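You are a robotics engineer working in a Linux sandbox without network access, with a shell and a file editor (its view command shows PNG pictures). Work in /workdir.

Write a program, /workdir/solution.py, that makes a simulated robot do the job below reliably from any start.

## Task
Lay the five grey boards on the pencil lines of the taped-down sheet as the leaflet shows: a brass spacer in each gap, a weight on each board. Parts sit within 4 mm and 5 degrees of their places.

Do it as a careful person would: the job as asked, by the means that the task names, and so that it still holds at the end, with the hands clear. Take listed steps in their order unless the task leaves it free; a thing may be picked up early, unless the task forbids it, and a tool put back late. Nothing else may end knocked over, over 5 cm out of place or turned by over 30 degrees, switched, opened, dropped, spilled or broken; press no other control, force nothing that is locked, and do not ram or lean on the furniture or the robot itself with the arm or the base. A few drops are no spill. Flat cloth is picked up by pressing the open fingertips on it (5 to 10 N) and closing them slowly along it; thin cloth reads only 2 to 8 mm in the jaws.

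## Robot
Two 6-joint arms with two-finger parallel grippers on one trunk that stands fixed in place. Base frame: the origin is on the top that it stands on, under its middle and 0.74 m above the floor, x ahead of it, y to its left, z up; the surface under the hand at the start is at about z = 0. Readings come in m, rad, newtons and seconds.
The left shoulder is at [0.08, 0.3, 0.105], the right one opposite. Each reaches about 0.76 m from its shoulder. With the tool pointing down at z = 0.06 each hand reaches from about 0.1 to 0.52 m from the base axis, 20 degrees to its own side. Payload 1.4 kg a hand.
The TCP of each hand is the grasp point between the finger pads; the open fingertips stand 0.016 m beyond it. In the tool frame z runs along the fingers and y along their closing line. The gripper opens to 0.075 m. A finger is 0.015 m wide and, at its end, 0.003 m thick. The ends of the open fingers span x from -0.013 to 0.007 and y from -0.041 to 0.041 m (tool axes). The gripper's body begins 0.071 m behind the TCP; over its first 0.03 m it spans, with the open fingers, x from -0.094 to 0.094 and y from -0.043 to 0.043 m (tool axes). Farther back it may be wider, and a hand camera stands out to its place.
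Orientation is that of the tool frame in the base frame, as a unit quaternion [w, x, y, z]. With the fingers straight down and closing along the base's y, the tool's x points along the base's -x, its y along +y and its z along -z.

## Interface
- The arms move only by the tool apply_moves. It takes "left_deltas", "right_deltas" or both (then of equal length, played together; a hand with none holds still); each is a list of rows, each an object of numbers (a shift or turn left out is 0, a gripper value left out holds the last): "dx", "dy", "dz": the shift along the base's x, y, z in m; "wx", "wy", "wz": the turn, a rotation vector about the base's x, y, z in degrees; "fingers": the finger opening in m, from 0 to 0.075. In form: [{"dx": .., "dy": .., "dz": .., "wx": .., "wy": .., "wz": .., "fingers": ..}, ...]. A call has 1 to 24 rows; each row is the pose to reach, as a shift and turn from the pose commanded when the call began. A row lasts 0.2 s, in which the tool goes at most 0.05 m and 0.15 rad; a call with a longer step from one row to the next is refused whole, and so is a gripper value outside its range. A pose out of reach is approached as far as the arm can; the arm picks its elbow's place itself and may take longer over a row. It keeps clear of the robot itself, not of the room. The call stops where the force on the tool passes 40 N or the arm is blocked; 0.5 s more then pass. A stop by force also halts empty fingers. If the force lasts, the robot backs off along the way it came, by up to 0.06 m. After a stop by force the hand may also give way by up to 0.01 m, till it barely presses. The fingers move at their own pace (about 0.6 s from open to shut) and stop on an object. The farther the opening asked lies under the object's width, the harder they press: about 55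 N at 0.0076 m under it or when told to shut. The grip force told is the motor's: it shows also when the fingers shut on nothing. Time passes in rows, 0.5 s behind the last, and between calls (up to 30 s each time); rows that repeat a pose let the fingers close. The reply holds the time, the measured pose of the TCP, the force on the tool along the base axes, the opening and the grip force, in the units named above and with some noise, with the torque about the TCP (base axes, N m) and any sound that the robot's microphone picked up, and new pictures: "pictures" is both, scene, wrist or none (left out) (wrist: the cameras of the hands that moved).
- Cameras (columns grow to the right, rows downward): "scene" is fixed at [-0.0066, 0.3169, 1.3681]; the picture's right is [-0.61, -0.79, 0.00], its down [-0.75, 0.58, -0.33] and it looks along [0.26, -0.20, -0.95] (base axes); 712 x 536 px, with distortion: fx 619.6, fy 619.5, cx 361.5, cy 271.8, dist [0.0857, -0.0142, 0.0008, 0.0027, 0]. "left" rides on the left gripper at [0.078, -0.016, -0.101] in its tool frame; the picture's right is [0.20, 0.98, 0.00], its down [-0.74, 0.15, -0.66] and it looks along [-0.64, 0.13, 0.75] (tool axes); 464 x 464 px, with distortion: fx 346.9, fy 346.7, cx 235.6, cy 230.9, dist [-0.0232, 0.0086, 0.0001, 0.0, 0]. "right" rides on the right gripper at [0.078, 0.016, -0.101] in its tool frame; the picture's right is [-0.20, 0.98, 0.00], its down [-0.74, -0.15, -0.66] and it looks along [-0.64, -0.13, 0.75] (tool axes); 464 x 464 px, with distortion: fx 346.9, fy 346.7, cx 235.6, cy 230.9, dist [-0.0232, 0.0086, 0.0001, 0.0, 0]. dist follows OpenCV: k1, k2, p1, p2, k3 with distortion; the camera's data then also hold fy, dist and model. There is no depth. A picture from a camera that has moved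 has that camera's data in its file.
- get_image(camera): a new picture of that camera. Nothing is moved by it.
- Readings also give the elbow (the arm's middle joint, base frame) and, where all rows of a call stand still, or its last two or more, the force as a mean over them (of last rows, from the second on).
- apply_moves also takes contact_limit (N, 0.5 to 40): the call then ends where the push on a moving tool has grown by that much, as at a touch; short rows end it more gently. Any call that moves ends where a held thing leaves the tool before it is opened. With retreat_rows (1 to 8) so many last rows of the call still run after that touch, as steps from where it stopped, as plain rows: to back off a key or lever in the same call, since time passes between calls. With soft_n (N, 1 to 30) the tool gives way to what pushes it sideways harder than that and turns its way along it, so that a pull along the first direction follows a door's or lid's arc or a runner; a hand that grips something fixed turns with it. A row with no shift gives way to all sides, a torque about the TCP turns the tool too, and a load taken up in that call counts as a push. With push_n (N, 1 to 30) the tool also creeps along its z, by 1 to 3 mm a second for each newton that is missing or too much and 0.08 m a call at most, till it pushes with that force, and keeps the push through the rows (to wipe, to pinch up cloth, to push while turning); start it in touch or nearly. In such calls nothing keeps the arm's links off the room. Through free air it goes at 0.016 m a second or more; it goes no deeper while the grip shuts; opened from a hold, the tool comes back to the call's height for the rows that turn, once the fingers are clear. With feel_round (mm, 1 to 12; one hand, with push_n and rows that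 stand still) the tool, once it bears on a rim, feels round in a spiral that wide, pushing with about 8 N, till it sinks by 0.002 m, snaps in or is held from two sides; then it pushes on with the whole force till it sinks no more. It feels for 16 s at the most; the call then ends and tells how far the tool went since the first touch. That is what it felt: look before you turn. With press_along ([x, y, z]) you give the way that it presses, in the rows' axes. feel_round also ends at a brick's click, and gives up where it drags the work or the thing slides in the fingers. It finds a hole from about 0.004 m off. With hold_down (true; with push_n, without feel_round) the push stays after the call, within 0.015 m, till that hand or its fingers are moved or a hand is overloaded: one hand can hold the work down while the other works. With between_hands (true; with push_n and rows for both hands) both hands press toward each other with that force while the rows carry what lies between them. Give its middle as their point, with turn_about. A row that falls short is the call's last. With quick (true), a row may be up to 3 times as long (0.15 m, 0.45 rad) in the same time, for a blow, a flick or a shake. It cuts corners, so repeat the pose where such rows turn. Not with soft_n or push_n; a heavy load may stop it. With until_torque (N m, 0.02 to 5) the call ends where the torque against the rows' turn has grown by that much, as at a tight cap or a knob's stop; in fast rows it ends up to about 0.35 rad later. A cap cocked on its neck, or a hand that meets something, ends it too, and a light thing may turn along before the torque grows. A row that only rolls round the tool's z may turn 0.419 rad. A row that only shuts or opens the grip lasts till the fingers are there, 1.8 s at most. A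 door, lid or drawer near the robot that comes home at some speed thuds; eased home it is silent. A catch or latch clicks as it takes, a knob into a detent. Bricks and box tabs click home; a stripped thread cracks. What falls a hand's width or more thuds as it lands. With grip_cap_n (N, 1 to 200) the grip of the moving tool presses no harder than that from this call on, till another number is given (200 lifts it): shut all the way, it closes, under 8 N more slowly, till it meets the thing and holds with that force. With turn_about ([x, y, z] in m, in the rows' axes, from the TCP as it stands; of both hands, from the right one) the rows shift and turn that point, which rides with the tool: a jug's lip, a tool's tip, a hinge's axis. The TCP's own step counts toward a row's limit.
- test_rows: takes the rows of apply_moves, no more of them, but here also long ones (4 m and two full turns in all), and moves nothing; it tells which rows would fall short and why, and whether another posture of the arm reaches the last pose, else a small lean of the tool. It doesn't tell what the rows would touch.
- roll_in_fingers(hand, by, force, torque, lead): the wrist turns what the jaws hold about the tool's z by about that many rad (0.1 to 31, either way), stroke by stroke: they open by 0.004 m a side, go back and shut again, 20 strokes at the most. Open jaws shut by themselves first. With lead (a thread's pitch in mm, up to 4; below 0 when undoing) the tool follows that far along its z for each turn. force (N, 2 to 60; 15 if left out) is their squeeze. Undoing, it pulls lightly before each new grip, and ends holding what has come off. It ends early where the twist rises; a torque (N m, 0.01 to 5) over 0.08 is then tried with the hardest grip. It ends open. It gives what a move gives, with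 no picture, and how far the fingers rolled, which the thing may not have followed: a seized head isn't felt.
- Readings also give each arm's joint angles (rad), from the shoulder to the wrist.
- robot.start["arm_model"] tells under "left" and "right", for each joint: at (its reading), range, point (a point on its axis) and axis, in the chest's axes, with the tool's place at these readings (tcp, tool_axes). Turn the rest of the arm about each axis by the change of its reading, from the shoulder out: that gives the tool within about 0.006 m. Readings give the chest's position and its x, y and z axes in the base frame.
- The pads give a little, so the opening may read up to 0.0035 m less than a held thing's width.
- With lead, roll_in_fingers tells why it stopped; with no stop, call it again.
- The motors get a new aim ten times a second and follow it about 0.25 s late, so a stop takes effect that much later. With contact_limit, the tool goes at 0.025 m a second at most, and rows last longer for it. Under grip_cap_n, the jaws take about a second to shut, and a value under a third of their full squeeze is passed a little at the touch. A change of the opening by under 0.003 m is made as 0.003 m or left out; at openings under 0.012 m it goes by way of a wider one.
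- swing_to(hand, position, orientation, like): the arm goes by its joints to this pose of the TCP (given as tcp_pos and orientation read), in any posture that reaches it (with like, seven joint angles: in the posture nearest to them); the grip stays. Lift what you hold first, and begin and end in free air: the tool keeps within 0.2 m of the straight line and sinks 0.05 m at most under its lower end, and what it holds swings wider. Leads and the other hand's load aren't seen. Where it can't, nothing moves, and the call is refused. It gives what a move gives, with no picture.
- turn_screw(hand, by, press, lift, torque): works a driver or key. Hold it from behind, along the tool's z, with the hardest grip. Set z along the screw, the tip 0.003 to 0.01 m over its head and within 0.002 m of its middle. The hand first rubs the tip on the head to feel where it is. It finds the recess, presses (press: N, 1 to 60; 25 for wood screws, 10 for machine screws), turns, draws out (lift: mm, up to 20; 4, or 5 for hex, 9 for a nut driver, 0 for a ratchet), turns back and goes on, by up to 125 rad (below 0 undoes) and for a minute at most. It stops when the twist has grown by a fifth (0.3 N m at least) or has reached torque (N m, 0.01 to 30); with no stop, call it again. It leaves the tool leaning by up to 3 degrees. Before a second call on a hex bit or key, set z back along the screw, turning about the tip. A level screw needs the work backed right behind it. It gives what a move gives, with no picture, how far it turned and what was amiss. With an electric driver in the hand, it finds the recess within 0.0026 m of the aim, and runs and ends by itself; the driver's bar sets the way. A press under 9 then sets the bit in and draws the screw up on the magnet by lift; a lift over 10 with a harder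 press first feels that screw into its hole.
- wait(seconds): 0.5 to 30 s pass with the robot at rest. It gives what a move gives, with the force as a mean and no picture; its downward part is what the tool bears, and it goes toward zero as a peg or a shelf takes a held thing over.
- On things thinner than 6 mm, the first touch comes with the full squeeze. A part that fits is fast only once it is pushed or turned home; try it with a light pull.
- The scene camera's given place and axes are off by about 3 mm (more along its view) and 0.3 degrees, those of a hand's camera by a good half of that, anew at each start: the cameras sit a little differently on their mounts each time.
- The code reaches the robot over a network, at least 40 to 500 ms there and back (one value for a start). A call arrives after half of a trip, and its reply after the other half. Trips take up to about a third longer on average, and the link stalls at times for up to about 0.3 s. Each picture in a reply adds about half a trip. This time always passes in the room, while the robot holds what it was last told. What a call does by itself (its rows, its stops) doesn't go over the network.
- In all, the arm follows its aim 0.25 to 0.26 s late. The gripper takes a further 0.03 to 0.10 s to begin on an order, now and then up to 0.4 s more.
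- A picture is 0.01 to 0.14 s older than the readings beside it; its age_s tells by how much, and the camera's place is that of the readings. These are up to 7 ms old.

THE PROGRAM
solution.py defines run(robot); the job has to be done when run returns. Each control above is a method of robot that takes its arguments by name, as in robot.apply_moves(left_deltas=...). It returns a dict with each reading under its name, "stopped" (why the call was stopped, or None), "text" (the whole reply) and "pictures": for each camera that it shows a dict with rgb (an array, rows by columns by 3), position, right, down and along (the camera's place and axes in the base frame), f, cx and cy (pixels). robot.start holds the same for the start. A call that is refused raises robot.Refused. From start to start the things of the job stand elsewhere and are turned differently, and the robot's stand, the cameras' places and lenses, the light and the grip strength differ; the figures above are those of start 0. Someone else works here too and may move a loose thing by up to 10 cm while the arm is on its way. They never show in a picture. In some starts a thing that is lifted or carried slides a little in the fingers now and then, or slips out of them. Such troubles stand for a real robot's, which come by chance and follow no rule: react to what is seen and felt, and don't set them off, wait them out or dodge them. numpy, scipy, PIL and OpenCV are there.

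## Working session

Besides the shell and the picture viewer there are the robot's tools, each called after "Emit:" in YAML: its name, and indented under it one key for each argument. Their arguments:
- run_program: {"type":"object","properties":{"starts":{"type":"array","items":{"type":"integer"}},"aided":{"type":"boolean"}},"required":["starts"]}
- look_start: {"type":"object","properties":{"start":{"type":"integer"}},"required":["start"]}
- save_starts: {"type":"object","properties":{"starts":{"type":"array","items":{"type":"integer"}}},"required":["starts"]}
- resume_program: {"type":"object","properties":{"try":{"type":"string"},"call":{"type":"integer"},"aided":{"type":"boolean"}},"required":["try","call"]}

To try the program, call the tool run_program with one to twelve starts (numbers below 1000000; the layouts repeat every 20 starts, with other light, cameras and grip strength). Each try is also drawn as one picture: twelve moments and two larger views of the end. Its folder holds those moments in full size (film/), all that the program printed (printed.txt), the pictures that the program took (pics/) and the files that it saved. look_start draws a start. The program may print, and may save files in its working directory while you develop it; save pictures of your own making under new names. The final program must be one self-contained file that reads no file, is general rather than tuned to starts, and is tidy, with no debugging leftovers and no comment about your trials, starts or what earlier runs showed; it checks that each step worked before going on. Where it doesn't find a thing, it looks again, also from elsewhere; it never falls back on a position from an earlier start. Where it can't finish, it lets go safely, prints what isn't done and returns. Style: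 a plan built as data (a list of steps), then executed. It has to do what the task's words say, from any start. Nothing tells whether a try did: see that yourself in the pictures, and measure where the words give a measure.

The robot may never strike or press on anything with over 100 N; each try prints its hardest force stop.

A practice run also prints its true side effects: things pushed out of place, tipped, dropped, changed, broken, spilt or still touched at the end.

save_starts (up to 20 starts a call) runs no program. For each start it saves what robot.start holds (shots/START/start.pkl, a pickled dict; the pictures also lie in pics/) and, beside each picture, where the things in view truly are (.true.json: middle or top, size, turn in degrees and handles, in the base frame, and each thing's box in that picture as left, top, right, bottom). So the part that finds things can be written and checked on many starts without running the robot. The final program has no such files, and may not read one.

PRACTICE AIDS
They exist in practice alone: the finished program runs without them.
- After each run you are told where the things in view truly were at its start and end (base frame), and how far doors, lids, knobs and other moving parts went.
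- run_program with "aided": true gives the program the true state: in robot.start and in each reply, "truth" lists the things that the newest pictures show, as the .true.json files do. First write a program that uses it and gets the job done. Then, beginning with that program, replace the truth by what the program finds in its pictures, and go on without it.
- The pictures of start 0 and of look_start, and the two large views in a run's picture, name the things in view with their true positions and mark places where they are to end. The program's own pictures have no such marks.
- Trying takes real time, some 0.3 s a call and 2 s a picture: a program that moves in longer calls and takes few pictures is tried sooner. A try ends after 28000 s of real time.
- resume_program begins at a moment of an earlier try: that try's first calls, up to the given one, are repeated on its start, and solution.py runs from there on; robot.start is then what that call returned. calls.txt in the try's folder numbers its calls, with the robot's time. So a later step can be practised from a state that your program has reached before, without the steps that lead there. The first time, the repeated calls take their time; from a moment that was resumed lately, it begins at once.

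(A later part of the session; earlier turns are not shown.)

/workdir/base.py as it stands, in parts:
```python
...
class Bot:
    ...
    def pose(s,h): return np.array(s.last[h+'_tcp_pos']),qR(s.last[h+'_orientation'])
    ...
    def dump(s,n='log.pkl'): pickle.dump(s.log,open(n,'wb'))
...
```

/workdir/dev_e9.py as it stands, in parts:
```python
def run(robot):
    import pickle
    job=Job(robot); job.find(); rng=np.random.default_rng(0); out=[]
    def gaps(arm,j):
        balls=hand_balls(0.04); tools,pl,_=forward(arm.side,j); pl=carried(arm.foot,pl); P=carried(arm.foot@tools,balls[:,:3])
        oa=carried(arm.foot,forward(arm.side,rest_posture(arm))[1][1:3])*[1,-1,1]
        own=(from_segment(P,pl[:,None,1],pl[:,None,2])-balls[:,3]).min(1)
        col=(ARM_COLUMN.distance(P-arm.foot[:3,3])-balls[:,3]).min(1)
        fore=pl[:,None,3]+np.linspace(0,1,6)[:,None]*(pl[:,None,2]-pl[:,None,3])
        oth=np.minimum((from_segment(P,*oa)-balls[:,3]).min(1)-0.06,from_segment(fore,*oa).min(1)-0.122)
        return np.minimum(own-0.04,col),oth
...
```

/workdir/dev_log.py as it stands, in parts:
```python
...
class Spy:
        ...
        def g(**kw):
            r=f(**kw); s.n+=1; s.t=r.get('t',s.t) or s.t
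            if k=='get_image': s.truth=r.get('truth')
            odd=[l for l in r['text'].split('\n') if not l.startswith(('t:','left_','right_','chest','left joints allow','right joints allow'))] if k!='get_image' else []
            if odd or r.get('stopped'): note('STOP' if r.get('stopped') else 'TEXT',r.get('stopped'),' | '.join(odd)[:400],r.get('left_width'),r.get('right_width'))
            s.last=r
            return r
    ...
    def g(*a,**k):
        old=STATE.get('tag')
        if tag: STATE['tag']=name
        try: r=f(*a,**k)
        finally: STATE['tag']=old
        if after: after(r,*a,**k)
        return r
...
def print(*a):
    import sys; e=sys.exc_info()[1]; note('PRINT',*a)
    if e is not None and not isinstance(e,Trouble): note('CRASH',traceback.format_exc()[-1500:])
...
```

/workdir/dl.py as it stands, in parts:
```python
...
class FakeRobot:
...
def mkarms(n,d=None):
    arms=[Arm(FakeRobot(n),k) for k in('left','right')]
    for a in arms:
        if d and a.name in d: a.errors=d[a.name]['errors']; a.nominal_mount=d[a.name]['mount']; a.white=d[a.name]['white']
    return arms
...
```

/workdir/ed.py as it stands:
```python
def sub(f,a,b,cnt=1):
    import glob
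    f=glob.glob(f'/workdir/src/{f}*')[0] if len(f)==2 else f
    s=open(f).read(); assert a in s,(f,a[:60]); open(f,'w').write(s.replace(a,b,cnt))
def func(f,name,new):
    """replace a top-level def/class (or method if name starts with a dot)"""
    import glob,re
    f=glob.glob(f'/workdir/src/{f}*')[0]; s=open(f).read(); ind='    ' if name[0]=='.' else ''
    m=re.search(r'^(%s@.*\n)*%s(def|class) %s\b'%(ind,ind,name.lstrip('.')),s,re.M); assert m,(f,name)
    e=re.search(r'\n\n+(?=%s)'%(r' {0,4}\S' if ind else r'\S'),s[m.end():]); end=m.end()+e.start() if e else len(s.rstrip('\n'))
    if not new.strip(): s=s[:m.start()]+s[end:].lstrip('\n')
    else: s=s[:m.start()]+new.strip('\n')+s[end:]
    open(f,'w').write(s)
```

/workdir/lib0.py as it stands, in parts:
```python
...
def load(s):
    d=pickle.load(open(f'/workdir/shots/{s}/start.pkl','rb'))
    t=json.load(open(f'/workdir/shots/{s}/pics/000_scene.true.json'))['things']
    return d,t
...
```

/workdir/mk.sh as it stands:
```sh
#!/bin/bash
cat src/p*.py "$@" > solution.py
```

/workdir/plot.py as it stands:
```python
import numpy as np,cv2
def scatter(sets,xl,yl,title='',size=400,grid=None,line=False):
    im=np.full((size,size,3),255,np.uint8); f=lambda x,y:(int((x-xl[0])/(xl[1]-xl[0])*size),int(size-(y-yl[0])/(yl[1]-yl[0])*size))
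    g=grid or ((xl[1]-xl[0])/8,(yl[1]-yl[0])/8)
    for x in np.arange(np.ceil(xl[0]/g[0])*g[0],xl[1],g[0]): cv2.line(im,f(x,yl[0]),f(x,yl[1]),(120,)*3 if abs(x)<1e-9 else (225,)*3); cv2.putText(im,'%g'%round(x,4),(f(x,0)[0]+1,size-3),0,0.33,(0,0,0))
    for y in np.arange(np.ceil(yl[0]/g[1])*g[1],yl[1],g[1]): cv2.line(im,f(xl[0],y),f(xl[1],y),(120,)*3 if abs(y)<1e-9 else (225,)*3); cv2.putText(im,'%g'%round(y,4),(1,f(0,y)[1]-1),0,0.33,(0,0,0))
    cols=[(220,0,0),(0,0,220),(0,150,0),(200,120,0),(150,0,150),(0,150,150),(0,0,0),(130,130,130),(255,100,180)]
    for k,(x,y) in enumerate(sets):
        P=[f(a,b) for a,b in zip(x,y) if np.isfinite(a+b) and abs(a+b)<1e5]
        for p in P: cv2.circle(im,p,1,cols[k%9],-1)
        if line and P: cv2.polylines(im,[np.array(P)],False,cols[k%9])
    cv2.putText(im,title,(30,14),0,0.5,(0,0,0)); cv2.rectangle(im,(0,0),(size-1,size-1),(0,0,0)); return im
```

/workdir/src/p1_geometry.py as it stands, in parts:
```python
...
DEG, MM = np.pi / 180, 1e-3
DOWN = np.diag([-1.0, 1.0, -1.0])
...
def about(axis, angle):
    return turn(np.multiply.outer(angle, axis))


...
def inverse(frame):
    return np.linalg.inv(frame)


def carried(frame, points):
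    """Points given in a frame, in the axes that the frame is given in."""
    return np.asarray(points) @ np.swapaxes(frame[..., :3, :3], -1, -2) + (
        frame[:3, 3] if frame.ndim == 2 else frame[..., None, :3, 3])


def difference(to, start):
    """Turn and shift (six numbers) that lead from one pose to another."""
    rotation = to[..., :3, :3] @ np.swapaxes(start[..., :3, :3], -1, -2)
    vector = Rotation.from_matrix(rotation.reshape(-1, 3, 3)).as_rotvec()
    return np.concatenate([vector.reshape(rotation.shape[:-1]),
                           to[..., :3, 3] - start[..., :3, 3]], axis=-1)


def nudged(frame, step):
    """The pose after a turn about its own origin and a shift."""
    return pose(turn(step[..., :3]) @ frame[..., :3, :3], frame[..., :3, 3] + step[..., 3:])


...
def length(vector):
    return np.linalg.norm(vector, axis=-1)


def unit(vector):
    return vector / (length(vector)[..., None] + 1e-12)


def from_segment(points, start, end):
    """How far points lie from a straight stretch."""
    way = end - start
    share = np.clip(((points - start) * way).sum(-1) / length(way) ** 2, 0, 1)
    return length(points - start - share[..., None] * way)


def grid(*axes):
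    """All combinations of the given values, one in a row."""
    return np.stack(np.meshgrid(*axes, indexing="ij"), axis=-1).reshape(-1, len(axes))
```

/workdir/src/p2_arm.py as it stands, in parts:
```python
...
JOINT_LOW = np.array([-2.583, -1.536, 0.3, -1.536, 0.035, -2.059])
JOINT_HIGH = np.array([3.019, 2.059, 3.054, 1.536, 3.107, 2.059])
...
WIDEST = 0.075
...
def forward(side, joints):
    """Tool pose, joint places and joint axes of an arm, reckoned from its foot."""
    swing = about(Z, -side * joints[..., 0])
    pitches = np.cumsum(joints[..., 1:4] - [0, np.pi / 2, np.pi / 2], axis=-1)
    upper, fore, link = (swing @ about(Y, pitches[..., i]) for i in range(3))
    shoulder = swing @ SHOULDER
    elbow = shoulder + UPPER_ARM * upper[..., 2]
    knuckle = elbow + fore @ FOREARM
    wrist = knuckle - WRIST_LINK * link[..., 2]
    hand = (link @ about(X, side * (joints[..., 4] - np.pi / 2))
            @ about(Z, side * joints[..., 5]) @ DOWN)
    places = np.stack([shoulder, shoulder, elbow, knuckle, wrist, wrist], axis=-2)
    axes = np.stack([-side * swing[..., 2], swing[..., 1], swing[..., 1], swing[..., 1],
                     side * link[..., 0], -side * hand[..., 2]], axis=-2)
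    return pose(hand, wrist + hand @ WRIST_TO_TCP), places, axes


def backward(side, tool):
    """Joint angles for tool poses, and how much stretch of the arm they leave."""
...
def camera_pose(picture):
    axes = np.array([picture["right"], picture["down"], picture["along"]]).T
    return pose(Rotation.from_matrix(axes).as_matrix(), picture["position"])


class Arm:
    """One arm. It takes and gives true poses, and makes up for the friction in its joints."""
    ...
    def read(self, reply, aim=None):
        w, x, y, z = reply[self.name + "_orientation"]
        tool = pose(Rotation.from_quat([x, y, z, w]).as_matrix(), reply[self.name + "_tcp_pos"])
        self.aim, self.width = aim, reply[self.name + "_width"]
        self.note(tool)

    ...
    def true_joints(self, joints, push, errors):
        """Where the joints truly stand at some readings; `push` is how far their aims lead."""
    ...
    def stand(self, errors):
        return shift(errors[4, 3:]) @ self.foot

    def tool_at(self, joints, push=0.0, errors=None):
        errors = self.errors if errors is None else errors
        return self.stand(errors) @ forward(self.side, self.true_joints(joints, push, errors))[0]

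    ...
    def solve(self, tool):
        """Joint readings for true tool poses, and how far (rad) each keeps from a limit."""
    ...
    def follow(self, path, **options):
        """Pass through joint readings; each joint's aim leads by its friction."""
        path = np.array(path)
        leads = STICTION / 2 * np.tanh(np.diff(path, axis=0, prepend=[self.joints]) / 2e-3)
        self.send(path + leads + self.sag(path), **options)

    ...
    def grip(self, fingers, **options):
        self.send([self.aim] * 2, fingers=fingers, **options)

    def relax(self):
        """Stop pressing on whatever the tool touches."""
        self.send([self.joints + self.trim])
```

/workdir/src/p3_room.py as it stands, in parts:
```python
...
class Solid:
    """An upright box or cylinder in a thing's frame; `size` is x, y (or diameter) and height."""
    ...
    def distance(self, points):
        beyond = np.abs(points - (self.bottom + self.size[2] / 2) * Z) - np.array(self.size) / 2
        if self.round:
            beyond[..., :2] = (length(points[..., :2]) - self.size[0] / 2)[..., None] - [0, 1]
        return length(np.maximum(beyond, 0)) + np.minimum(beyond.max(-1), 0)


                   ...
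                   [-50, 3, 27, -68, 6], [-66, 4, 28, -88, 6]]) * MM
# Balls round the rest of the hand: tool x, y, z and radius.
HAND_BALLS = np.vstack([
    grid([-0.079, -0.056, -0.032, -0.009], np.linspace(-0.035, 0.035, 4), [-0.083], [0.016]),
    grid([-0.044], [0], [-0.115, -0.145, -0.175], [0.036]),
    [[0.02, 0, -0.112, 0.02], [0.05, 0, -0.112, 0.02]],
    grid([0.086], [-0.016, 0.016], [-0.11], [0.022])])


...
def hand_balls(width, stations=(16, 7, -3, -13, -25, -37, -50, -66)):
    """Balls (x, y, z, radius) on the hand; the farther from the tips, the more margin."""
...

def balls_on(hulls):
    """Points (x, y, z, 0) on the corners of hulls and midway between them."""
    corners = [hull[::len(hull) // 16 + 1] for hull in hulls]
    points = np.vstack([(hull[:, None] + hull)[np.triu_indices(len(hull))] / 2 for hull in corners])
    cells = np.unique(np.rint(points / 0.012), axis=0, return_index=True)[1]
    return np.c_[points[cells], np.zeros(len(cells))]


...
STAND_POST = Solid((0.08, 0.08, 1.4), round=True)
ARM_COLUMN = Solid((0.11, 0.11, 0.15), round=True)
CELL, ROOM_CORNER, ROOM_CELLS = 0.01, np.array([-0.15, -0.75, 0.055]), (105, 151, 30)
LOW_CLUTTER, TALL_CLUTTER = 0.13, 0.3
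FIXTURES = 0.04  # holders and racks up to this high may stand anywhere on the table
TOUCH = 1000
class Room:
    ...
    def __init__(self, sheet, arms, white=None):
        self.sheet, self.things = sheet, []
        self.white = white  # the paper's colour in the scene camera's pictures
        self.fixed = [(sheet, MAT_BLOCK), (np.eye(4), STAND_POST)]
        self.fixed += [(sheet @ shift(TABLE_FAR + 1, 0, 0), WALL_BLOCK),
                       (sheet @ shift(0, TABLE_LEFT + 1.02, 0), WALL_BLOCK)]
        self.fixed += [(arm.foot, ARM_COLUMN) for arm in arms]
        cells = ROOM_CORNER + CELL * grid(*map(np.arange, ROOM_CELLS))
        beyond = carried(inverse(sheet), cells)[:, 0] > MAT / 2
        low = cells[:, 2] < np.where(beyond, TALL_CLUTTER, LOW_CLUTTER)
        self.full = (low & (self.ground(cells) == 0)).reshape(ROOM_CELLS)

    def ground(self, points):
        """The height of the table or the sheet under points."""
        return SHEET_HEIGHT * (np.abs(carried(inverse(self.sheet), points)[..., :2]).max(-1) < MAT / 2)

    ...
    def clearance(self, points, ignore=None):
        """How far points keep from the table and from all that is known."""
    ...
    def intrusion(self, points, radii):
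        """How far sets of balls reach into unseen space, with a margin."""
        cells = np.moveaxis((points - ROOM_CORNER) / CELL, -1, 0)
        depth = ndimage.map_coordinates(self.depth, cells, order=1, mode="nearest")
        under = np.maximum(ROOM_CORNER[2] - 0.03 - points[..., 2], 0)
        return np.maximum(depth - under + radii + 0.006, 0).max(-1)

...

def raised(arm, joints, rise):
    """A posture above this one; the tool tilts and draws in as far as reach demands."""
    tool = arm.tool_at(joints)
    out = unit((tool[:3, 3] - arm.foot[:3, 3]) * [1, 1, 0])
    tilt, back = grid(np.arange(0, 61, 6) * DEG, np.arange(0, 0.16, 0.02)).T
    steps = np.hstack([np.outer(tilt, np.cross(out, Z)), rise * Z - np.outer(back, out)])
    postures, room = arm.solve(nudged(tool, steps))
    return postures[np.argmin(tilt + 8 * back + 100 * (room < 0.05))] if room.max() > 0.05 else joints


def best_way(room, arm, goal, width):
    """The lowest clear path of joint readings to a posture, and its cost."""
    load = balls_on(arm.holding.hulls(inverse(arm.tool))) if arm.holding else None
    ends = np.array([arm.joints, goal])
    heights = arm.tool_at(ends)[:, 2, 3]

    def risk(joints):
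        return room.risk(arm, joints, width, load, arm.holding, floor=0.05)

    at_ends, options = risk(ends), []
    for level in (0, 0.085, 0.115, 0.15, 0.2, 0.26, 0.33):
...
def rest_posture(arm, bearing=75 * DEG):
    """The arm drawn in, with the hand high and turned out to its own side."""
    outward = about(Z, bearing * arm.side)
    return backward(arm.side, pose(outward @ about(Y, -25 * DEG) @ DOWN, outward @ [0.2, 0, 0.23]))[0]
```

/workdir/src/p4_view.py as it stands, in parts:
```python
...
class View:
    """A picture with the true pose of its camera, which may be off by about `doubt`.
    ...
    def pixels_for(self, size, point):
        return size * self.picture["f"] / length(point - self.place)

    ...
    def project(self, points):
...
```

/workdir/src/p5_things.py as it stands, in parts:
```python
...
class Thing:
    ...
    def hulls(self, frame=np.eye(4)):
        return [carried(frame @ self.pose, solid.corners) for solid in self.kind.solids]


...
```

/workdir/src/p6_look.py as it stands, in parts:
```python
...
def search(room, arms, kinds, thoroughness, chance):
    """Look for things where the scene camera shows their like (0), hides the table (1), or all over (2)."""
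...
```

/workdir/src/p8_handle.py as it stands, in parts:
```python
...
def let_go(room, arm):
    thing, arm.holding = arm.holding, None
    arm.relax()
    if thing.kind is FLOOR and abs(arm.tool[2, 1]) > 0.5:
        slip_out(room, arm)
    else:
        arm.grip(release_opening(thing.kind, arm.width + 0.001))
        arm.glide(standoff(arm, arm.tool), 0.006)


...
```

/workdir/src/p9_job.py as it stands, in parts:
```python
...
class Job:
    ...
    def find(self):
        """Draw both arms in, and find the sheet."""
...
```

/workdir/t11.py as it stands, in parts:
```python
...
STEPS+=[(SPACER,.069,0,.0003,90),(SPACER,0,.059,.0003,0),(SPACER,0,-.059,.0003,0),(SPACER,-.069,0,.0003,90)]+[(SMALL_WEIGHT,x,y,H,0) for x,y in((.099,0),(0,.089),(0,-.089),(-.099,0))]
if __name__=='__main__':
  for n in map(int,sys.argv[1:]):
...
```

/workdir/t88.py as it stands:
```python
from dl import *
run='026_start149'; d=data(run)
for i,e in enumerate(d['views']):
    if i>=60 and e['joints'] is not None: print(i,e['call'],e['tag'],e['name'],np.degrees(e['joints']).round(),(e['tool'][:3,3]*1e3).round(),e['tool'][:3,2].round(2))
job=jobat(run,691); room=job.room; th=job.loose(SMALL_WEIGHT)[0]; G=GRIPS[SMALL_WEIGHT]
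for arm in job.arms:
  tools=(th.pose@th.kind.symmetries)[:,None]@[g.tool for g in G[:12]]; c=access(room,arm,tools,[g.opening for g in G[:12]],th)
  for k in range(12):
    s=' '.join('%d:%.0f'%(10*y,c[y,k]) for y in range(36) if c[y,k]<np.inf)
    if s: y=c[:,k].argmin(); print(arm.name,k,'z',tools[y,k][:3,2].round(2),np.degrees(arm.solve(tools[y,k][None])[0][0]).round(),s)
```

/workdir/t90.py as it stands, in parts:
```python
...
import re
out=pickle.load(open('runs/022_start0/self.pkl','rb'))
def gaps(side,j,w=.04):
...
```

```bash
cd /workdir && cat > dev_e10.py <<'EOF'


def run(robot):
    import pickle
    job=Job(robot); job.find(); out=[]
    arm=job.arms[1]
    arm.follow([rest_posture(arm,30*DEG)],fingers=0.034)
    B=pose(about(Z,-34*DEG)); rs=np.linspace(0.145,0.05,20)
    for yaw,pitch,roll in grid(range(-120,121,15),range(-70,31,10),range(-30,31,15)):
        R=about(Z,yaw*DEG)@about(X,roll*DEG)@about(Y,-pitch*DEG)@DOWN
        T=B@pose(R,np.c_[rs,0*rs,0*rs+0.04]-0.008*R[:,2])
        j,st=backward(arm.side,T); ok=(st>0.01)&(np.minimum(j-JOINT_LOW,JOINT_HIGH-j).min(1)>0.01)
        n=np.argmin(np.r_[ok,False])
        if n<10: continue
        js=np.vstack([np.linspace(arm.aim,j[0],5)[1:],j[:n]])
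        steps=difference(forward(arm.side,js)[0],forward(arm.side,arm.aim)[0])
        rows=[dict(zip(("wx","wy","wz","dx","dy","dz"),(r/([DEG]*3+[1]*3)).tolist())) for r in steps]
        try: r=robot.test_rows(**{arm.name+'_deltas':rows}); txt=r['text']
        except robot.Refused as e: txt='REFUSED '+str(e)
        out.append((yaw,pitch,roll,js,txt))
    pickle.dump(out,open('self.pkl','wb')); print(len(out),r.keys())
EOF
cat > t91.py <<'EOF'
from dl import *
exec(open('dev_e10.py').read().replace("job.find();",""))
class R(FakeRobot):
    Refused=KeyError
    def test_rows(s,**k): return dict(text='')
Arm.follow=lambda *a,**k:None
t=time.time(); run(R(0)); print(time.time()-t)
EOF
python t91.py && ./mk.sh dev_e10.py
```

```text
783 dict_keys(['text'])
0.5244688987731934
```

Emit:
run_program:
  starts: [0]
  aided: true

```text
start 0: the program ran to its end; ended at 57 s after 787 calls; force stops 0; side effects: none; picture: runs/027_start0/film.png
truly, at the start (base frame, m): grey floor board middle [0.515, -0.3, 0.061], turned 0.0 degrees; long wall board middle [0.47, 0.391, 0.021], turned -90.0 degrees; long wall board middle [0.472, 0.3, 0.021], turned -92.0 degrees; short wall board middle [0.316, 0.389, 0.021], turned -95.0 degrees; short wall board middle [0.315, 0.306, 0.021], turned -92.0 degrees; brass spacer middle [0.366, -0.197, 0.019], turned 102.0 degrees; brass spacer middle [0.35, -0.116, 0.012], turned -90.0 degrees; brass spacer middle [0.25, -0.217, 0.016], turned -139.0 degrees; brass spacer middle [0.158, -0.242, 0.012], turned 124.0 degrees; large iron weight middle [0.442, -0.179, 0.022], turned 1.0 degrees; small iron weight middle [0.383, -0.362, 0.022], turned 47.0 degrees; small iron weight middle [0.58, -0.19, 0.022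], turned -31.0 degrees; small iron weight middle [0.441, -0.283, 0.022], turned -69.0 degrees; small iron weight middle [0.589, -0.29, 0.022], turned -124.0 degrees; six-sided bottom board middle [0.33, -0.475, 0.059], turned -180.0 degrees; pressing pad middle [0.465, -0.475, 0.015], turned -90.0 degrees
truly, at the end (base frame, m): grey floor board middle [0.515, -0.3, 0.061], turned 0.0 degrees; long wall board middle [0.47, 0.391, 0.021], turned -90.0 degrees; long wall board middle [0.472, 0.3, 0.021], turned -92.0 degrees; short wall board middle [0.316, 0.389, 0.021], turned -95.0 degrees; short wall board middle [0.315, 0.306, 0.021], turned -92.0 degrees; brass spacer middle [0.366, -0.197, 0.019], turned 102.0 degrees; brass spacer middle [0.35, -0.116, 0.012], turned -90.0 degrees; brass spacer middle [0.25, -0.217, 0.016], turned -139.0 degrees; brass spacer middle [0.158, -0.242, 0.012], turned 124.0 degrees; large iron weight middle [0.442, -0.179, 0.022], turned 1.0 degrees; small iron weight middle [0.383, -0.362, 0.022], turned 47.0 degrees; small iron weight middle [0.58, -0.19, 0.022], turned -31.0 degrees; small iron weight middle [0.441, -0.283, 0.022], turned -69.0 degrees; small iron weight middle [0.589, -0.29, 0.022], turned -124.0 degrees; six-sided bottom board middle [0.33, -0.475, 0.059], turned -180.0 degrees; small wall board middle [0.31, -0.615, 0.029], turned -90.0 degrees
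783 dict_keys(['stopped', 'text', 'right hand would fall short', 'truth', 'pictures'])
```

```bash
cd /workdir && ./mk.sh && cat > t92.py <<'EOF'
from dl import *
import re
out=pickle.load(open('runs/027_start0/self.pkl','rb')); rs=np.linspace(145,50,20); M={}
print(Counter(re.sub(r'[\d.]+','#',(re.search(r'\(row \d+: (.*?);',o[4]) or [0,o[4][:40]])[1]) for o in out))
for yaw,pitch,roll,js,txt in out:
    m=re.search(r"fall short: row ([\d, ]+)",txt); bad=[int(x) for x in m[1].replace(',',' ').split() if int(x)>4] if m else []
    M[yaw,pitch,roll]=('%3.0f '%rs[bad[0]-6] if bad[0]>5 else '  X ') if bad else '%3.0f*'%rs[len(js)-5]
for roll in (0,15,30):
    print('roll',roll); print('    ',''.join('%4d '%y for y in range(-120,121,15)))
    for p in range(-70,21,10): print('%4d'%p,' '.join(M.get((y,p,roll),'  . ') for y in range(-120,121,15)))
EOF
python t92.py
```

```text
Counter({"the arm would meet the robot's body": 783})
roll 0
     -120 -105  -90  -75  -60  -45  -30  -15    0   15   30   45   60   75   90  105  120 
 -70   X  140  125  105    .    .    .    .    .    .    .    .    .   85  105  110  120 
 -60   X  140  125  105   90    .    .    .    .    .    .    .   80   90   95  100  110 
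 -50   X  140  120  100   90   80   75   70   75   70   75   80   85   90   90  100  115 
 -40   X  140  115  100   90   80   75   70   75   85   85   90   90   85   95  105  115 
 -30   X  140  115  100   90   80   75   75   90   95   95   95   95   90  100  105  120 
 -20 130  120  110  100   90   80   75   90  105  110  110  105   95  100  105  110  130 
 -10 130  115  110  105   95   85   75  105  130  135  130  115  100  105  105  115  130 
   0 130  115  110  110  105   95   85  120    X    X    X  115  105  110  110  115  130 
  10 125  115  110  115  115  105  100  140    X    X    X  110  115  115  110  115  125 
  20   .  110  110  115  120  120  110    X    X    X    X  125  120  115  110  110    . 
roll 15
     -120 -105  -90  -75  -60  -45  -30  -15    0   15   30   45   60   75   90  105  120 
 -70   X  145  130  110    .    .    .    .    .    .    .    .    .   70   70   75   95 
 -60   X  145  130  115  100   85    .    .    .    .    .    .   70   70   70   85  100 
 -50   X  145  130  110  100   90   80   70    .    .    .   65   70   70   75   90  100 
 -40   X  145  125  110  100   90   90   85   75   70   65   65   70   70   80   90  105 
 -30   X  145  125  105   95   90  100  100   90   80   75   65   70   80   85   90  110 
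 -20   X  145  120  110   95   90  105  115  105   95   85   70   80   85   85   95  110 
 -10   X  135  125  120  105   95  115  135  135  115  100   80   85   90   90   95  110 
   0   X  135  130  125  120  105  120    X    X  145  110   90   90   90   90   95  105 
  10   .  135  135  135  130  120  130    X    X    X  120   95  100   95   90   90  105 
  20   .    .  130  135  140  130    X    X    X    X  140  105  105  100   90   90   95 
roll 30
     -120 -105  -90  -75  -60  -45  -30  -15    0   15   30   45   60   75   90  105  120 
 -70   X    X  130  115    .    .    .    .    .    .    .    .    .    .   70   80  105 
 -60   X    X  135  120  105    .    .    .    .    .    .    .    .   70   70   80  110 
 -50   X    X  140  125  115   95   80    .    .    .    .    .    .   70   70   75  105 
 -40   X    X  140  125  120  115   90   75   70   65   60   65   70   70   70   75   95 
 -30   X    X  140  120  120  125  115   95   75   65   60   65   70   65   70   75   90 
 -20   X    X  135  120  120  130  135  120   95   70   65   65   70   70   70   75   90 
 -10   .    X  145  130  120  140    X    X  120   95   70   70   75   75   75   75   90 
   0   .    X    X  145  125  140    X    X    X  110   75   75   75   75   75   80   90 
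  10   .    .    X    X  140  130    X    X    X  135   85   85   80   80   75   75   85 
  20   .    .    .    X    X  140    X    X    X    X   90   90   85   80   75   75   80 
```

```bash
cd /workdir && cat > t93.py <<'EOF'
from dl import *
import re
from scipy.optimize import least_squares
S=[]
def first(txt,lo):
    m=re.search(r"fall short: row ([\d, ]+)",txt); bad=[int(x) for x in m[1].replace(',',' ').split() if int(x)>lo] if m else []
    return bad[0] if bad and bad[0]>lo+1 else None
for yaw,pitch,roll,js,txt in pickle.load(open('runs/027_start0/self.pkl','rb')):
    if k:=first(txt,4): S.append((-1,.034,(js[k-1]+js[k-2])/2))
for name,which,js,txt in pickle.load(open('runs/022_start0/self.pkl','rb')):
    if not which and (k:=first(txt,4)): S.append((1 if name=='left' else -1,.04,(js[k-1]+js[k-2])/2))
side=np.array([s[0] for s in S]); F=[forward(s,j) for s,w,j in S]; T=np.array([f[0] for f in F]); PL=np.array([f[1] for f in F]); AX=np.array([f[2] for f in F])
keep=hand_balls(.04)[:,0]<.04
Bs=np.array([hand_balls(w)[keep] for s,w,j in S]); P=np.einsum('nij,nkj->nki',T[:,:3,:3],Bs[...,:3])+T[:,None,:3,3]; Rr=Bs[...,3]
sh,el,ax=PL[:,None,1],PL[:,None,2],AX[:,None,1]
def parts(p):
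    cx,cy,cz,rc,ru,h,rs,rb,hb,w=p
    c=(np.einsum('nij,nj->ni',T[:,:3,:3],np.c_[0*side+cx,-side*cy,0*side+cz])+T[:,:3,3])[:,None]
    Q=np.hstack([P,c]); R=np.c_[Rr,0*side+rc]
    up=np.minimum(from_segment(Q,sh+w*ax,el+w*ax),from_segment(Q,sh-w*ax,el-w*ax))-ru-R
    s=from_segment(Q,sh-h*ax,sh+h*ax)-rs-R
    b=from_segment(Q,0*sh,0*sh+hb*Z)-rb-R
    return np.stack([up,s,b],1)
if __name__=='__main__':
  p0=np.array([.086,.016,-.11,.03,.03,.025,.04,.05,.06,.01])
  r=least_squares(lambda p:parts(p).min((1,2))*1e3,p0,loss='soft_l1',f_scale=3,x_scale=.01); print(len(S),(r.x*1e3).round(1)); G=parts(r.x); g=G.min((1,2))*1e3
  print(np.percentile(g,[1,5,25,50,75,95,99,100]).round(1))
  a=G.min(2).argmin(1); b=G.min(1).argmin(1); z=np.c_[Bs[...,2],0*side+1][np.arange(len(S)),b]; grp=np.where(z==1,'cam',np.where(z>-.02,'tip',np.where(z>-.07,'finger','body')))
  for i,n in enumerate(('upper','shoulder','base')):
    for k in set(grp):
        m=(a==i)&(grp==k)
        if m.sum(): print(n,k,m.sum(),np.percentile(g[m],[0,10,50,90,100]).round(1))
EOF
python t93.py
```

```text
825 [  80.5   16.5 -108.7   23.3   30.8    0.    41.6   51.7   40.     5.7]
[-10.   -7.1  -2.7  -0.2   3.   23.1  40.2  85.8]
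upper cam 242 [-11.3  -4.6  -0.6   7.8  40.7]
shoulder body 84 [-11.1  -8.3  -2.9   8.1  26.6]
shoulder tip 14 [2.9 3.5 5.  8.3 9.4]
shoulder cam 54 [-6.9 -4.4  0.3  4.4 85.8]
shoulder finger 286 [-5.1 -3.1  0.1  9.2 46.2]
base tip 129 [-14.8  -8.2  -0.2  13.7  37.4]
base finger 16 [-16.  -13.4  -1.7  45.3  50.9]
```

```bash
cd /workdir && cat > t94.py <<'EOF'
from t93 import *
p=np.array([80.5,16.5,-108.7,23.3,30.8,0,41.6,51.7,40,5.7])/1e3; G=parts(p); g=G.min((1,2))*1e3
for i in np.argsort(-g)[:90:4]:
    a=G[i].min(1).argmin(); b=G[i].min(0).argmin(); low=P[i][P[i][:,2].argmin()]
    print('%3.0f'%g[i],side[i],np.degrees(S[i][2]).round().astype(int),a,(Bs[i,b,:3]*1e3).round() if b<Bs.shape[1] else 'cam','at',(P[i,min(b,Bs.shape[1]-1)]*1e3).round(),'low',(low*1e3).round())
EOF
python t94.py
```

```text
nan -1 [ 30  20 143  66 132 -12] 1 [-79. -35. -83.] at [190.  22.  27.] low [118.  36. -10.]
nan -1 [ -47  -50  151   68   67 -103] 1 [-79. -35. -83.] at [134. -38. 158.] low [ 90. -65.  25.]
nan -1 [ -54  -19  142   82   67 -111] 1 [-79. -35. -83.] at [139. -66. 145.] low [ 86. -60.  25.]
nan -1 [ 43  36 141  76 107 -37] 1 [-79. -35. -83.] at [109.  60. -15.] low [106.  48. -32.]
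nan -1 [ 38  26 141  76 105 -41] 1 [-79. -35. -83.] at [121.  62.   3.] low [118.  53. -16.]
nan -1 [ 34  17 142  76 102 -45] 1 [-79. -35. -83.] at [127.  64.  21.] low [124.  57.   0.]
nan -1 [ 27   9 142  77 100 -51] 1 [-79. -35. -83.] at [136.  59.  39.] low [134.  55.  18.]
nan -1 [ 23  19 139  78  99 -43] 1 [-79. -35. -83.] at [148.  46.  21.] low [143.  40.   0.]
nan -1 [ 17  11 139  78  96 -48] 1 [-79. -35. -83.] at [155.  39.  39.] low [153.  36.  18.]
nan -1 [ 10   4 140  78  94 -53] 1 [-79. -35. -83.] at [161.  29.  57.] low [ 67. -42.  21.]
nan -1 [  6 -13 143  74  96 -52] 1 [-79. -35. -83.] at [168.  14.  87.] low [ 85. -52.  25.]
nan -1 [  2 -30 147  69  98 -54] 1 [-79. -35. -83.] at [166.   1. 116.] low [105. -64.  31.]
nan -1 [ -4 -49 152  64  97 -61] 1 [-79. -35. -83.] at [154.  -9. 137.] low [ 83. -64.  27.]
nan -1 [ 35  -3 149  72 112 -49] 1 [-79. -35. -83.] at [132.  59.  49.] low [102. -58.  24.]
nan -1 [ 48  20 148  70 116 -32] 1 [-79. -35. -83.] at [117.  62.   9.] low [122.  51. -10.]
nan -1 [ 43   8 149  71 113 -39] 1 [-79. -35. -83.] at [122.  63.  29.] low [127.  56.   9.]
nan -1 [ 39 -11 153  68 118 -40] 1 [-79. -35. -83.] at [136.  53.  59.] low [113. -64.  29.]
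nan -1 [ 29 -23 152  68 115 -53] 1 [-79. -35. -83.] at [140.  46.  79.] low [118. -65.  29.]
nan -1 [ 15 -31 151  67 109 -70] 1 [-79. -35. -83.] at [148.  31.  98.] low [126. -68.  30.]
nan -1 [  4 -23 145  74  98 -82] 1 [-79. -35. -83.] at [149.  30. 104.] low [107. -55.  26.]
nan -1 [ 22  -8 145  74 103 -49] 1 [-79. -35. -83.] at [151.  44.  69.] low [ 89. -52.  24.]
nan -1 [ 16 -26 149  69 106 -53] 1 [-79. -35. -83.] at [157.  28.  98.] low [110. -63.  30.]
nan -1 [  3 -33 148  69  99 -67] 1 [-79. -35. -83.] at [157.  14. 116.] low [114. -64.  31.]/workdir/src/p1_geometry.py:105: RuntimeWarning: invalid value encountered in divide
  share = np.clip(((points - start) * way).sum(-1) / length(way) ** 2, 0, 1)
```

```bash
cd /workdir && sed -i 's/30.8,0,41.6/30.8,0.01,41.6/' t94.py && python t94.py
```

```text
 86 -1 [135 -72 128  57 123  45] 1 cam at [-86.  81. 298.] low [-38. 155. 234.]
 45 -1 [-81  14 134  77  70  61] 1 [-38. -44. -50.] at [ 41. -97.  79.] low [  49. -179.   18.]
 41 -1 [-90  37 132  77  58  13] 0 cam at [ 101. -150.   71.] low [  83. -176.  -17.]
 37 -1 [-81  23 132  79  73  49] 2 [-13. -22.   7.] at [ 69. -57.  43.] low [  54. -173.    0.]
 33 -1 [-76  16 133  79  77  53] 2 [ -8. -20.  16.] at [ 70. -48.  41.] low [  57. -177.   18.]
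 30 -1 [-85  18 135  75  69  37] 1 [  6. -44. -50.] at [ 44. -79.  92.] low [  62. -178.    9.]
 28 -1 [-82  39 128  82  70  23] 2 [ -8. -20.  16.] at [ 66. -45.  36.] low [  80. -161.  -27.]
 27 -1 [-89  -2 145  66  60  43] 1 [ -9. -35. -83.] at [ 42. -93. 104.] low [127. -93.  29.]
 25 -1 [-79   6 137  77  78  64] 1 [-24. -44. -50.] at [ 39. -78.  95.] low [ 95. -71.  21.]
 24 1 [116 -52 136  84 115 -52] 1 [-53. -47. -50.] at [-11. -62. 157.] low [ 55. -93. 117.]
 23 -1 [-82  17 135  75  70  18] 1 [  6. -44. -50.] at [ 26. -79.  82.] low [  86. -176.   20.]
 22 -1 [-96  33 138  71  45   5] 0 cam at [  90. -151.   82.] low [  24. -123.  -27.]
 19 -1 [-75  10 135  76  78  36] 1 [  6. -44. -50.] at [ 38. -73.  98.] low [ 92. -58.  24.]
 17 -1 [-86   3 141  70  67  31] 1 [  6. -44. -50.] at [ 38. -65.  88.] low [110. -75.  29.]
 16 1 [ -90  -35  140   78   68 -114] 1 [-24. -47. -50.] at [ 10.  76. 123.] low [ 19. 107.  54.]
 15 -1 [-72  31 128  81  78  24] 2 [  7. -20.  16.] at [ 54. -37.  47.] low [  98. -159.  -10.]
 13 -1 [-66   1 137  78  88  63] 2 [ -8. -20.  16.] at [ 51. -40.  41.] low [ 80. -59.  21.]
 13 -1 [-74  -1 139  78  84  68] 1 [-24. -44. -50.] at [ 35. -68. 102.] low [ 82. -64.  21.]
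 12 -1 [-89 -21 152  60  58  43] 1 [ -9. -35. -83.] at [ 43. -75. 103.] low [105. -69.  24.]
 11 -1 [-27  13 132  77  97  15] 0 cam at [129. -16.  87.] low [ 70. -27.  24.]
 10 -1 [-76  30 129  79  67  -4] 0 cam at [ 109. -118.   92.] low [  40. -160.  -10.]
  9 -1 [-57   2 135  78  91  57] 2 [  7. -20.  16.] at [ 52. -31.  46.] low [ 79. -54.  21.]
  9 -1 [-70  21 132  79  81  27] 2 [  7. -20.  16.] at [ 50. -35.  45.] low [  99. -162.    9.]
```

```bash
cd /workdir && python - <<'EOF'
from ed import *
sub('t93.py','cx,cy,cz,rc,ru,h,rs,rb,hb,w=p','cx,cy,cz,rc,ru,h,rs,rb,hb,w,px,py,pz=p')
sub('t93.py','return np.stack([up,s,b],1)','return np.stack([up,s,b,Solid((px,py,pz)).distance(Q)-R],1)')
sub('t93.py','.06,.01])','.06,.01,.09,.22,.03])')
sub('t93.py',"'base'))","'base','plate'))")
EOF
python t93.py
```

```text
Still running in the background as job /tmp/bash_jobs.1000/84cb3f449469 (pid 2538).
```

```bash
cd /workdir && kill -- -$(cat /tmp/bash_jobs.1000/84cb3f449469/pid); cat /tmp/bash_jobs.1000/84cb3f449469/std*; sed -i 's/x_scale=.01)/x_scale=.01,max_nfev=30)/' t93.py && time OMP_NUM_THREADS=1 timeout 200 python t93.py
```

```text
825 [  79.9   18.3 -107.6   24.1   29.9   -0.    41.    44.1   53.9    2.7   85.4  203.6   40. ]
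[-10.5  -6.5  -2.5  -0.3   1.9   7.3  14.6  87. ]
upper cam 192 [-7.2 -3.9 -0.4  6.1 11.2]
shoulder tip 15 [ 3.5  4.1  5.6  8.8 10. ]
shoulder cam 58 [-6.9 -4.6 -0.3  4.  87. ]
shoulder finger 271 [-4.5 -2.7  0.4  3.5 24.2]
shoulder body 77 [-10.6  -8.   -2.8   1.6   9.4]
base tip 14 [-3.8 -2.4 -1.4  1.8  2.4]
plate tip 109 [-10.1  -4.8  -0.2   5.3  18.1]
plate finger 87 [-15.   -9.9  -2.1   8.   19. ]
plate body 2 [-19.  -18.9 -18.3 -17.7 -17.6]
real	0m22.344s
user	0m18.965s
sys	0m2.672s
```

```bash
cd /workdir && grep -n "HAND_BALLS\|hand_balls" src/*.py | cut -c1-150; sed -n '/^def scene_view/,/^def /p' src/p4_view.py; cat > t95.py <<'EOF'
from dl import *
ims=[]
for n in (0,5,9):
    r=FakeRobot(n); p=r.start['pictures']['scene']; v=View(p,camera_pose(p)); row=[]
    for arm in mkarms(n):
        T,P,A=forward(arm.side,arm.joints); P=carried(arm.foot,P); b=HAND_BALLS; pts=np.vstack([carried(arm.foot@T,b[:,:3]),P[3]+np.linspace(0,1,6)[:,None]*(P[2]-P[3])]); rad=np.r_[b[:,3],[.04]*6]
        c=v.project(P[4]); z=3; half=70; x0,y0=(c-half).round(); M=np.array([[z,0,-x0*z],[0,z,-y0*z]]); im=cv2.warpAffine((255*(p['rgb']/255)**.6).astype(np.uint8),M,(2*half*z,)*2,flags=cv2.INTER_CUBIC)
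        for q,rr in zip(pts,rad):
            if rr>.018: cv2.circle(im,tuple(np.rint((v.project(q)-[x0,y0])*z).astype(int)),int(v.pixels_for(rr,q)*z),(255,0,0),1)
        q=P[4]+.06*arm.side*A[4]; cv2.circle(im,tuple(np.rint((v.project(q)-[x0,y0])*z).astype(int)),int(v.pixels_for(.04,q)*z),(0,255,0),1)
        row.append(im)
    ims.append(np.vstack(row))
cv2.imwrite('v/a.png',np.hstack(ims)[...,::-1])
EOF
python t95.py
```

```text
src/p3_room.py:35:HAND_BALLS = np.vstack([
src/p3_room.py:55:def hand_balls(width, stations=(16, 7, -3, -13, -25, -37, -50, -66)):
src/p3_room.py:57:    balls = [HAND_BALLS]
src/p3_room.py:146:        balls = hand_balls(width) if load is None else np.vstack([hand_balls(width), load])
src/p4_view.py:107:    hand = carried(arm.tool, HAND_BALLS[:, :3])[:, None] + 0.5 * ball
src/p7_plan.py:84:        points = carried(grip.tool, hand_balls(grip.opening, np.arange(16, -66, -1))[:, :3])
def scene_view(arms, white=None):
    picture = arms[0].robot.get_image(camera="scene")["pictures"]["scene"]
    hulls = [hull for arm in arms for hull in arm_hulls(arm)]
    return View(picture, camera_pose(picture), white, hulls, 5 * MM)


def paper_white(view, sheet):
```

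View /workdir/v/a.png

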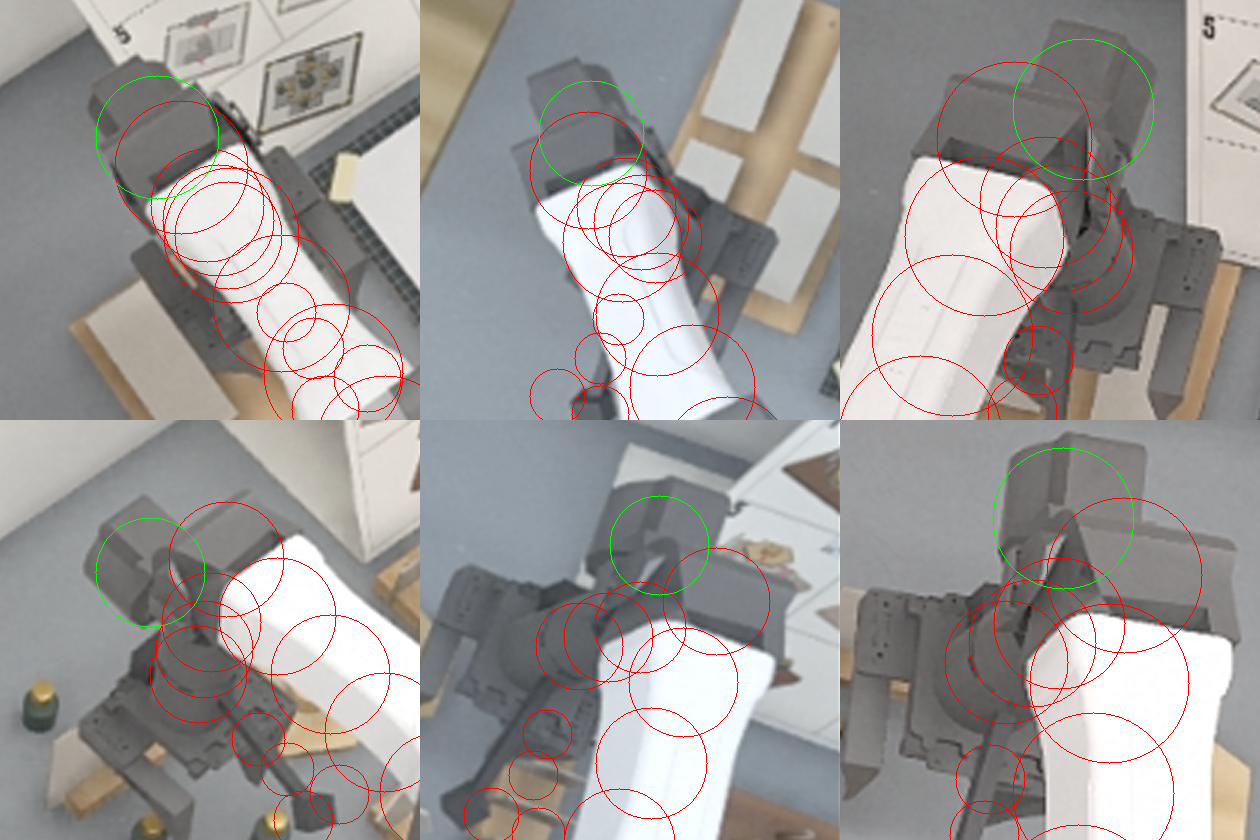

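```bash
cd /workdir && sed -n 98,116p src/p4_view.py; cat > e1.py <<'EOF'
from ed import *
sub('p3','''    [[0.02, 0, -0.112, 0.02], [0.05, 0, -0.112, 0.02]],
    grid([0.086], [-0.016, 0.016], [-0.11], [0.022])])
''','''    [[0.02, 0, -0.112, 0.02]]])
CAMERA_BALLS = np.array([[0.05, -0.008, -0.112, 0.02], [0.083, -0.018, -0.108, 0.024]])  # left hand
''')
sub('p3','''ARM_COLUMN = Solid((0.11, 0.11, 0.15), round=True)
''','''ARM_BASE = [Solid((0.1, 0.1, 0.14), round=True), Solid((0.085, 0.205, 0.035))]
''')
sub('p3','''[(arm.foot, ARM_COLUMN) for arm in arms]''','''[(arm.foot, solid) for arm in arms for solid in ARM_BASE]''')
sub('p3','''def balls_on(hulls):''','''def own_gap(arm, joints, balls):
    """How far balls on a hand keep from the shoulder and the upper arm that carry it."""
    tools, places, _ = forward(arm.side, joints)
    points, shoulder, elbow = carried(tools, balls[:, :3]), places[:, None, 1], places[:, None, 2]
    away = np.minimum(from_segment(points, shoulder, elbow) - 0.032, length(points - shoulder) - 0.045)
    return (away - balls[:, 3]).min(1)


def whole_hand(arm, width):
    return np.vstack([hand_balls(width), CAMERA_BALLS * [1, arm.side, 1, 1]])


def balls_on(hulls):''')
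func('p3','.risk','''
    def risk(self, arm, joints, width, load=(), ignore=None, margin=0.02, floor=0.0):
        """A cost for each of some postures; it is over TOUCH where the arm would touch something."""
        balls = np.vstack([whole_hand(arm, width), *load])
        tools, places, axes = forward(arm.side, arm.true_joints(joints, 0.0, arm.errors))
        places = carried(arm.stand(arm.errors), places)
        elbow, knuckle, wrist = (places[:, None, i] for i in (2, 3, 4))
        links = np.hstack([knuckle + np.linspace(0, 1, 6)[:, None] * (elbow - knuckle),
                           wrist + 0.07 * arm.side * axes[:, None, 4]])
        points = np.hstack([carried(arm.stand(arm.errors) @ tools, balls[:, :3]), links])
        depths, radii = np.vstack([balls[:, 2:], [[-1, 0.04]] * 7]).T
        other_arm = carried(arm.foot, forward(arm.side, rest_posture(arm))[1][1:3]) * [1, -1, 1]
        other_gap = (from_segment(points, *other_arm) - radii - np.where(depths < -0.15, 0.075, 0.05)).min(1)
        away, tips = self.clearance(points, ignore) - radii, depths > -0.02
        gaps = np.stack([away[:, tips].min(1) / (0.4 * margin), away[:, ~tips].min(1) / margin,
                         np.minimum(own_gap(arm, joints, balls) / 0.04, other_gap / 0.05)])
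        lowest = np.maximum(floor, FIXTURES * (depths < -0.045) * (self.ground(points) == 0))
        lowness = np.maximum(lowest + radii - points[..., 2], 0).max(1)
        return ([20, 20, 40] @ np.clip(1 - gaps, 0, 2) ** 2 + TOUCH * (gaps.min(0) < 0)
                + 1000 * (self.intrusion(points, radii) + lowness))
''')
sub('p3','''load = balls_on(arm.holding.hulls(inverse(arm.tool))) if arm.holding else None''','''load = balls_on(arm.holding.hulls(inverse(arm.tool))) if arm.holding else ()''')
func('p3','raised','''
def raised(arm, joints, rise):
    """A posture above this one; the tool tilts and draws in or out as far as the arm demands."""
    tool = arm.tool_at(joints)
    out = unit((tool[:3, 3] - arm.foot[:3, 3]) * [1, 1, 0])
    tilt, back = grid(np.arange(0, 61, 6) * DEG, np.arange(-4, 8) * 0.02).T
    steps = np.hstack([np.outer(tilt, np.cross(out, Z)), rise * Z - np.outer(back, out)])
    postures, slack = arm.solve(nudged(tool, steps))
    cramp = np.maximum(0.02 - own_gap(arm, postures, whole_hand(arm, arm.width)), 0)
    costs = tilt + 8 * np.abs(back) + 40 * cramp + 100 * (slack < 0.05)
    return postures[costs.argmin()] if slack.max() > 0.05 else joints
''')
sub('p9','''                arm.relax()
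                arm.grip(min(arm.width + 0.008, WIDEST))
                arm.follow([raised(arm, arm.joints, 0.04)])''','''                arm.relax()
                arm.grip(min(arm.width + 0.008, WIDEST))
                with suppress(Trouble):
                    arm.follow([raised(arm, arm.joints, 0.04)])''')
EOF
python e1.py; python t88.py | grep "^right\|^left"
```

```text
    hulls = [*finger_hulls(arm.width), grid([-0.02, 0.008], reach, [-0.074, -0.063]),
             grid([-0.094, 0.004], [-0.048, 0.048], [-0.1, -0.071])]
    return View(picture, tool @ arm.mount(), arm.white, [carried(tool, hull) for hull in hulls])


def arm_hulls(arm):
    """Rough hulls round the links and the hand of an arm."""
    places = np.vstack([0 * X, forward(arm.side, arm.joints)[1][1:5]]) + arm.foot[:3, 3]
    ball = 0.042 * unit(grid(*[(-1, 0, 1)] * 3))
    hand = carried(arm.tool, HAND_BALLS[:, :3])[:, None] + 0.5 * ball
    return [*(np.vstack([a + ball, b + ball]) for a, b in zip(places, places[1:])),
            np.vstack(hand), *(carried(arm.tool, hull) for hull in finger_hulls(arm.width))]


def scene_view(arms, white=None):
    picture = arms[0].robot.get_image(camera="scene")["pictures"]["scene"]
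    hulls = [hull for arm in arms for hull in arm_hulls(arm)]
    return View(picture, camera_pose(picture), white, hulls, 5 * MM)

right 0 z [-0.32  0.62 -0.71] [-53.  18. 128.  79.  82.  10.] 270:77 280:52 290:28 300:25 310:29 320:51 330:78 340:100 350:90
right 1 z [-0.23  0.44 -0.87] [-51.   2. 134.  75.  83.  13.] 270:60 280:38 290:23 300:17 310:24 320:35
right 2 z [-0.12  0.22 -0.97] [-48. -15. 140.  70.  86.  16.] 290:44 300:31 310:43
```

```bash
cd /workdir && cat > e1.py <<'EOF'
from ed import *
sub('p3','''    [[0.02, 0, -0.112, 0.02]]])
CAMERA_BALLS = np.array([[0.05, -0.008, -0.112, 0.02], [0.083, -0.018, -0.108, 0.024]])  # left hand
''','''    [[0.02, 0, -0.112, 0.02], [0.05, -0.008, -0.112, 0.02], [0.083, -0.018, -0.108, 0.024]]])
''')
sub('p3','# Balls round the rest of the hand:','# Balls round the rest of the left hand (the right one is its mirror image):')
func('p3','whole_hand','')
sub('p3','def hand_balls(width, stations=','def hand_balls(side, width, stations=')
sub('p3','balls = [HAND_BALLS]','balls = [HAND_BALLS * [1, side, 1, 1]]')
sub('p3','whole_hand(arm, width)','hand_balls(arm.side, width)')
sub('p3','whole_hand(arm, arm.width)','hand_balls(arm.side, arm.width)')
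sub('p7','hand_balls(grip.opening,','hand_balls(1, grip.opening,')
sub('p4','HAND_BALLS[:, :3])','HAND_BALLS[:, :3] * [1, arm.side, 1])')
EOF
python e1.py; python t88.py | grep "^right\|^left"; grep -l "best_move" t*.py | xargs grep -l "alltruth"; cat t64.py
```

```text
right 0 z [-0.32  0.62 -0.71] [-53.  18. 128.  79.  82.  10.] 270:77 280:52 290:28 300:25 310:29 320:51 330:78 340:100 350:90
right 1 z [-0.23  0.44 -0.87] [-51.   2. 134.  75.  83.  13.] 270:60 280:38 290:23 300:17 310:24 320:35
right 2 z [-0.12  0.22 -0.97] [-48. -15. 140.  70.  86.  16.] 290:44 300:31 310:43
t11.py
from dl import *
B=pickle.load(open('v/B.pkl','rb'))
def panel(sel,kx,ky,lim,lines):
    im=np.full((420,420,3),255,np.uint8); f=lambda x,y:(int((x-lim[0])/(lim[1]-lim[0])*400+10),int(410-(y-lim[2])/(lim[3]-lim[2])*400))
    for t in range(-100,400,10):
        c=(200,200,200) if t%50==0 else (238,238,238)
        cv2.line(im,f(t,lim[2]),f(t,lim[3]),c); cv2.line(im,f(lim[0],t),f(lim[1],t),c)
        if t%50==0 or lim[1]-lim[0]<120 and t%20==0: cv2.putText(im,str(t),(f(t,0)[0],415),0,.35,(0,0,0)); cv2.putText(im,str(t),(0,f(0,t)[1]),0,.35,(0,0,0))
    for b in sel: cv2.arrowedLine(im,f(b[5][kx],b[5][ky]),f(b[6][kx],b[6][ky]),(0,0,255) if b[0]=='left' else (255,0,0),1,tipLength=.3)
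    cv2.line(im,f(lines[0],lim[2]),f(lines[0],lim[3]),(0,160,0)); cv2.line(im,f(lim[0],lines[1]),f(lim[1],lines[1]),(0,160,0)); cv2.putText(im,kx+' / '+ky,(150,20),0,.5,(0,0,0)); return im
g=lambda w,s:[b for b in B if b[1]==w and s in b[2]]
cv2.imwrite('v/a.png',np.hstack([panel(g(0,'body'),'own','col',(0,80,-40,50),(40,0)),panel(g(1,'other'),'oup','fup',(20,120,80,230),(60,122)),panel(g(1,'body'),'ocol','postf',(-20,90,-10,90),(0,0))]))
```

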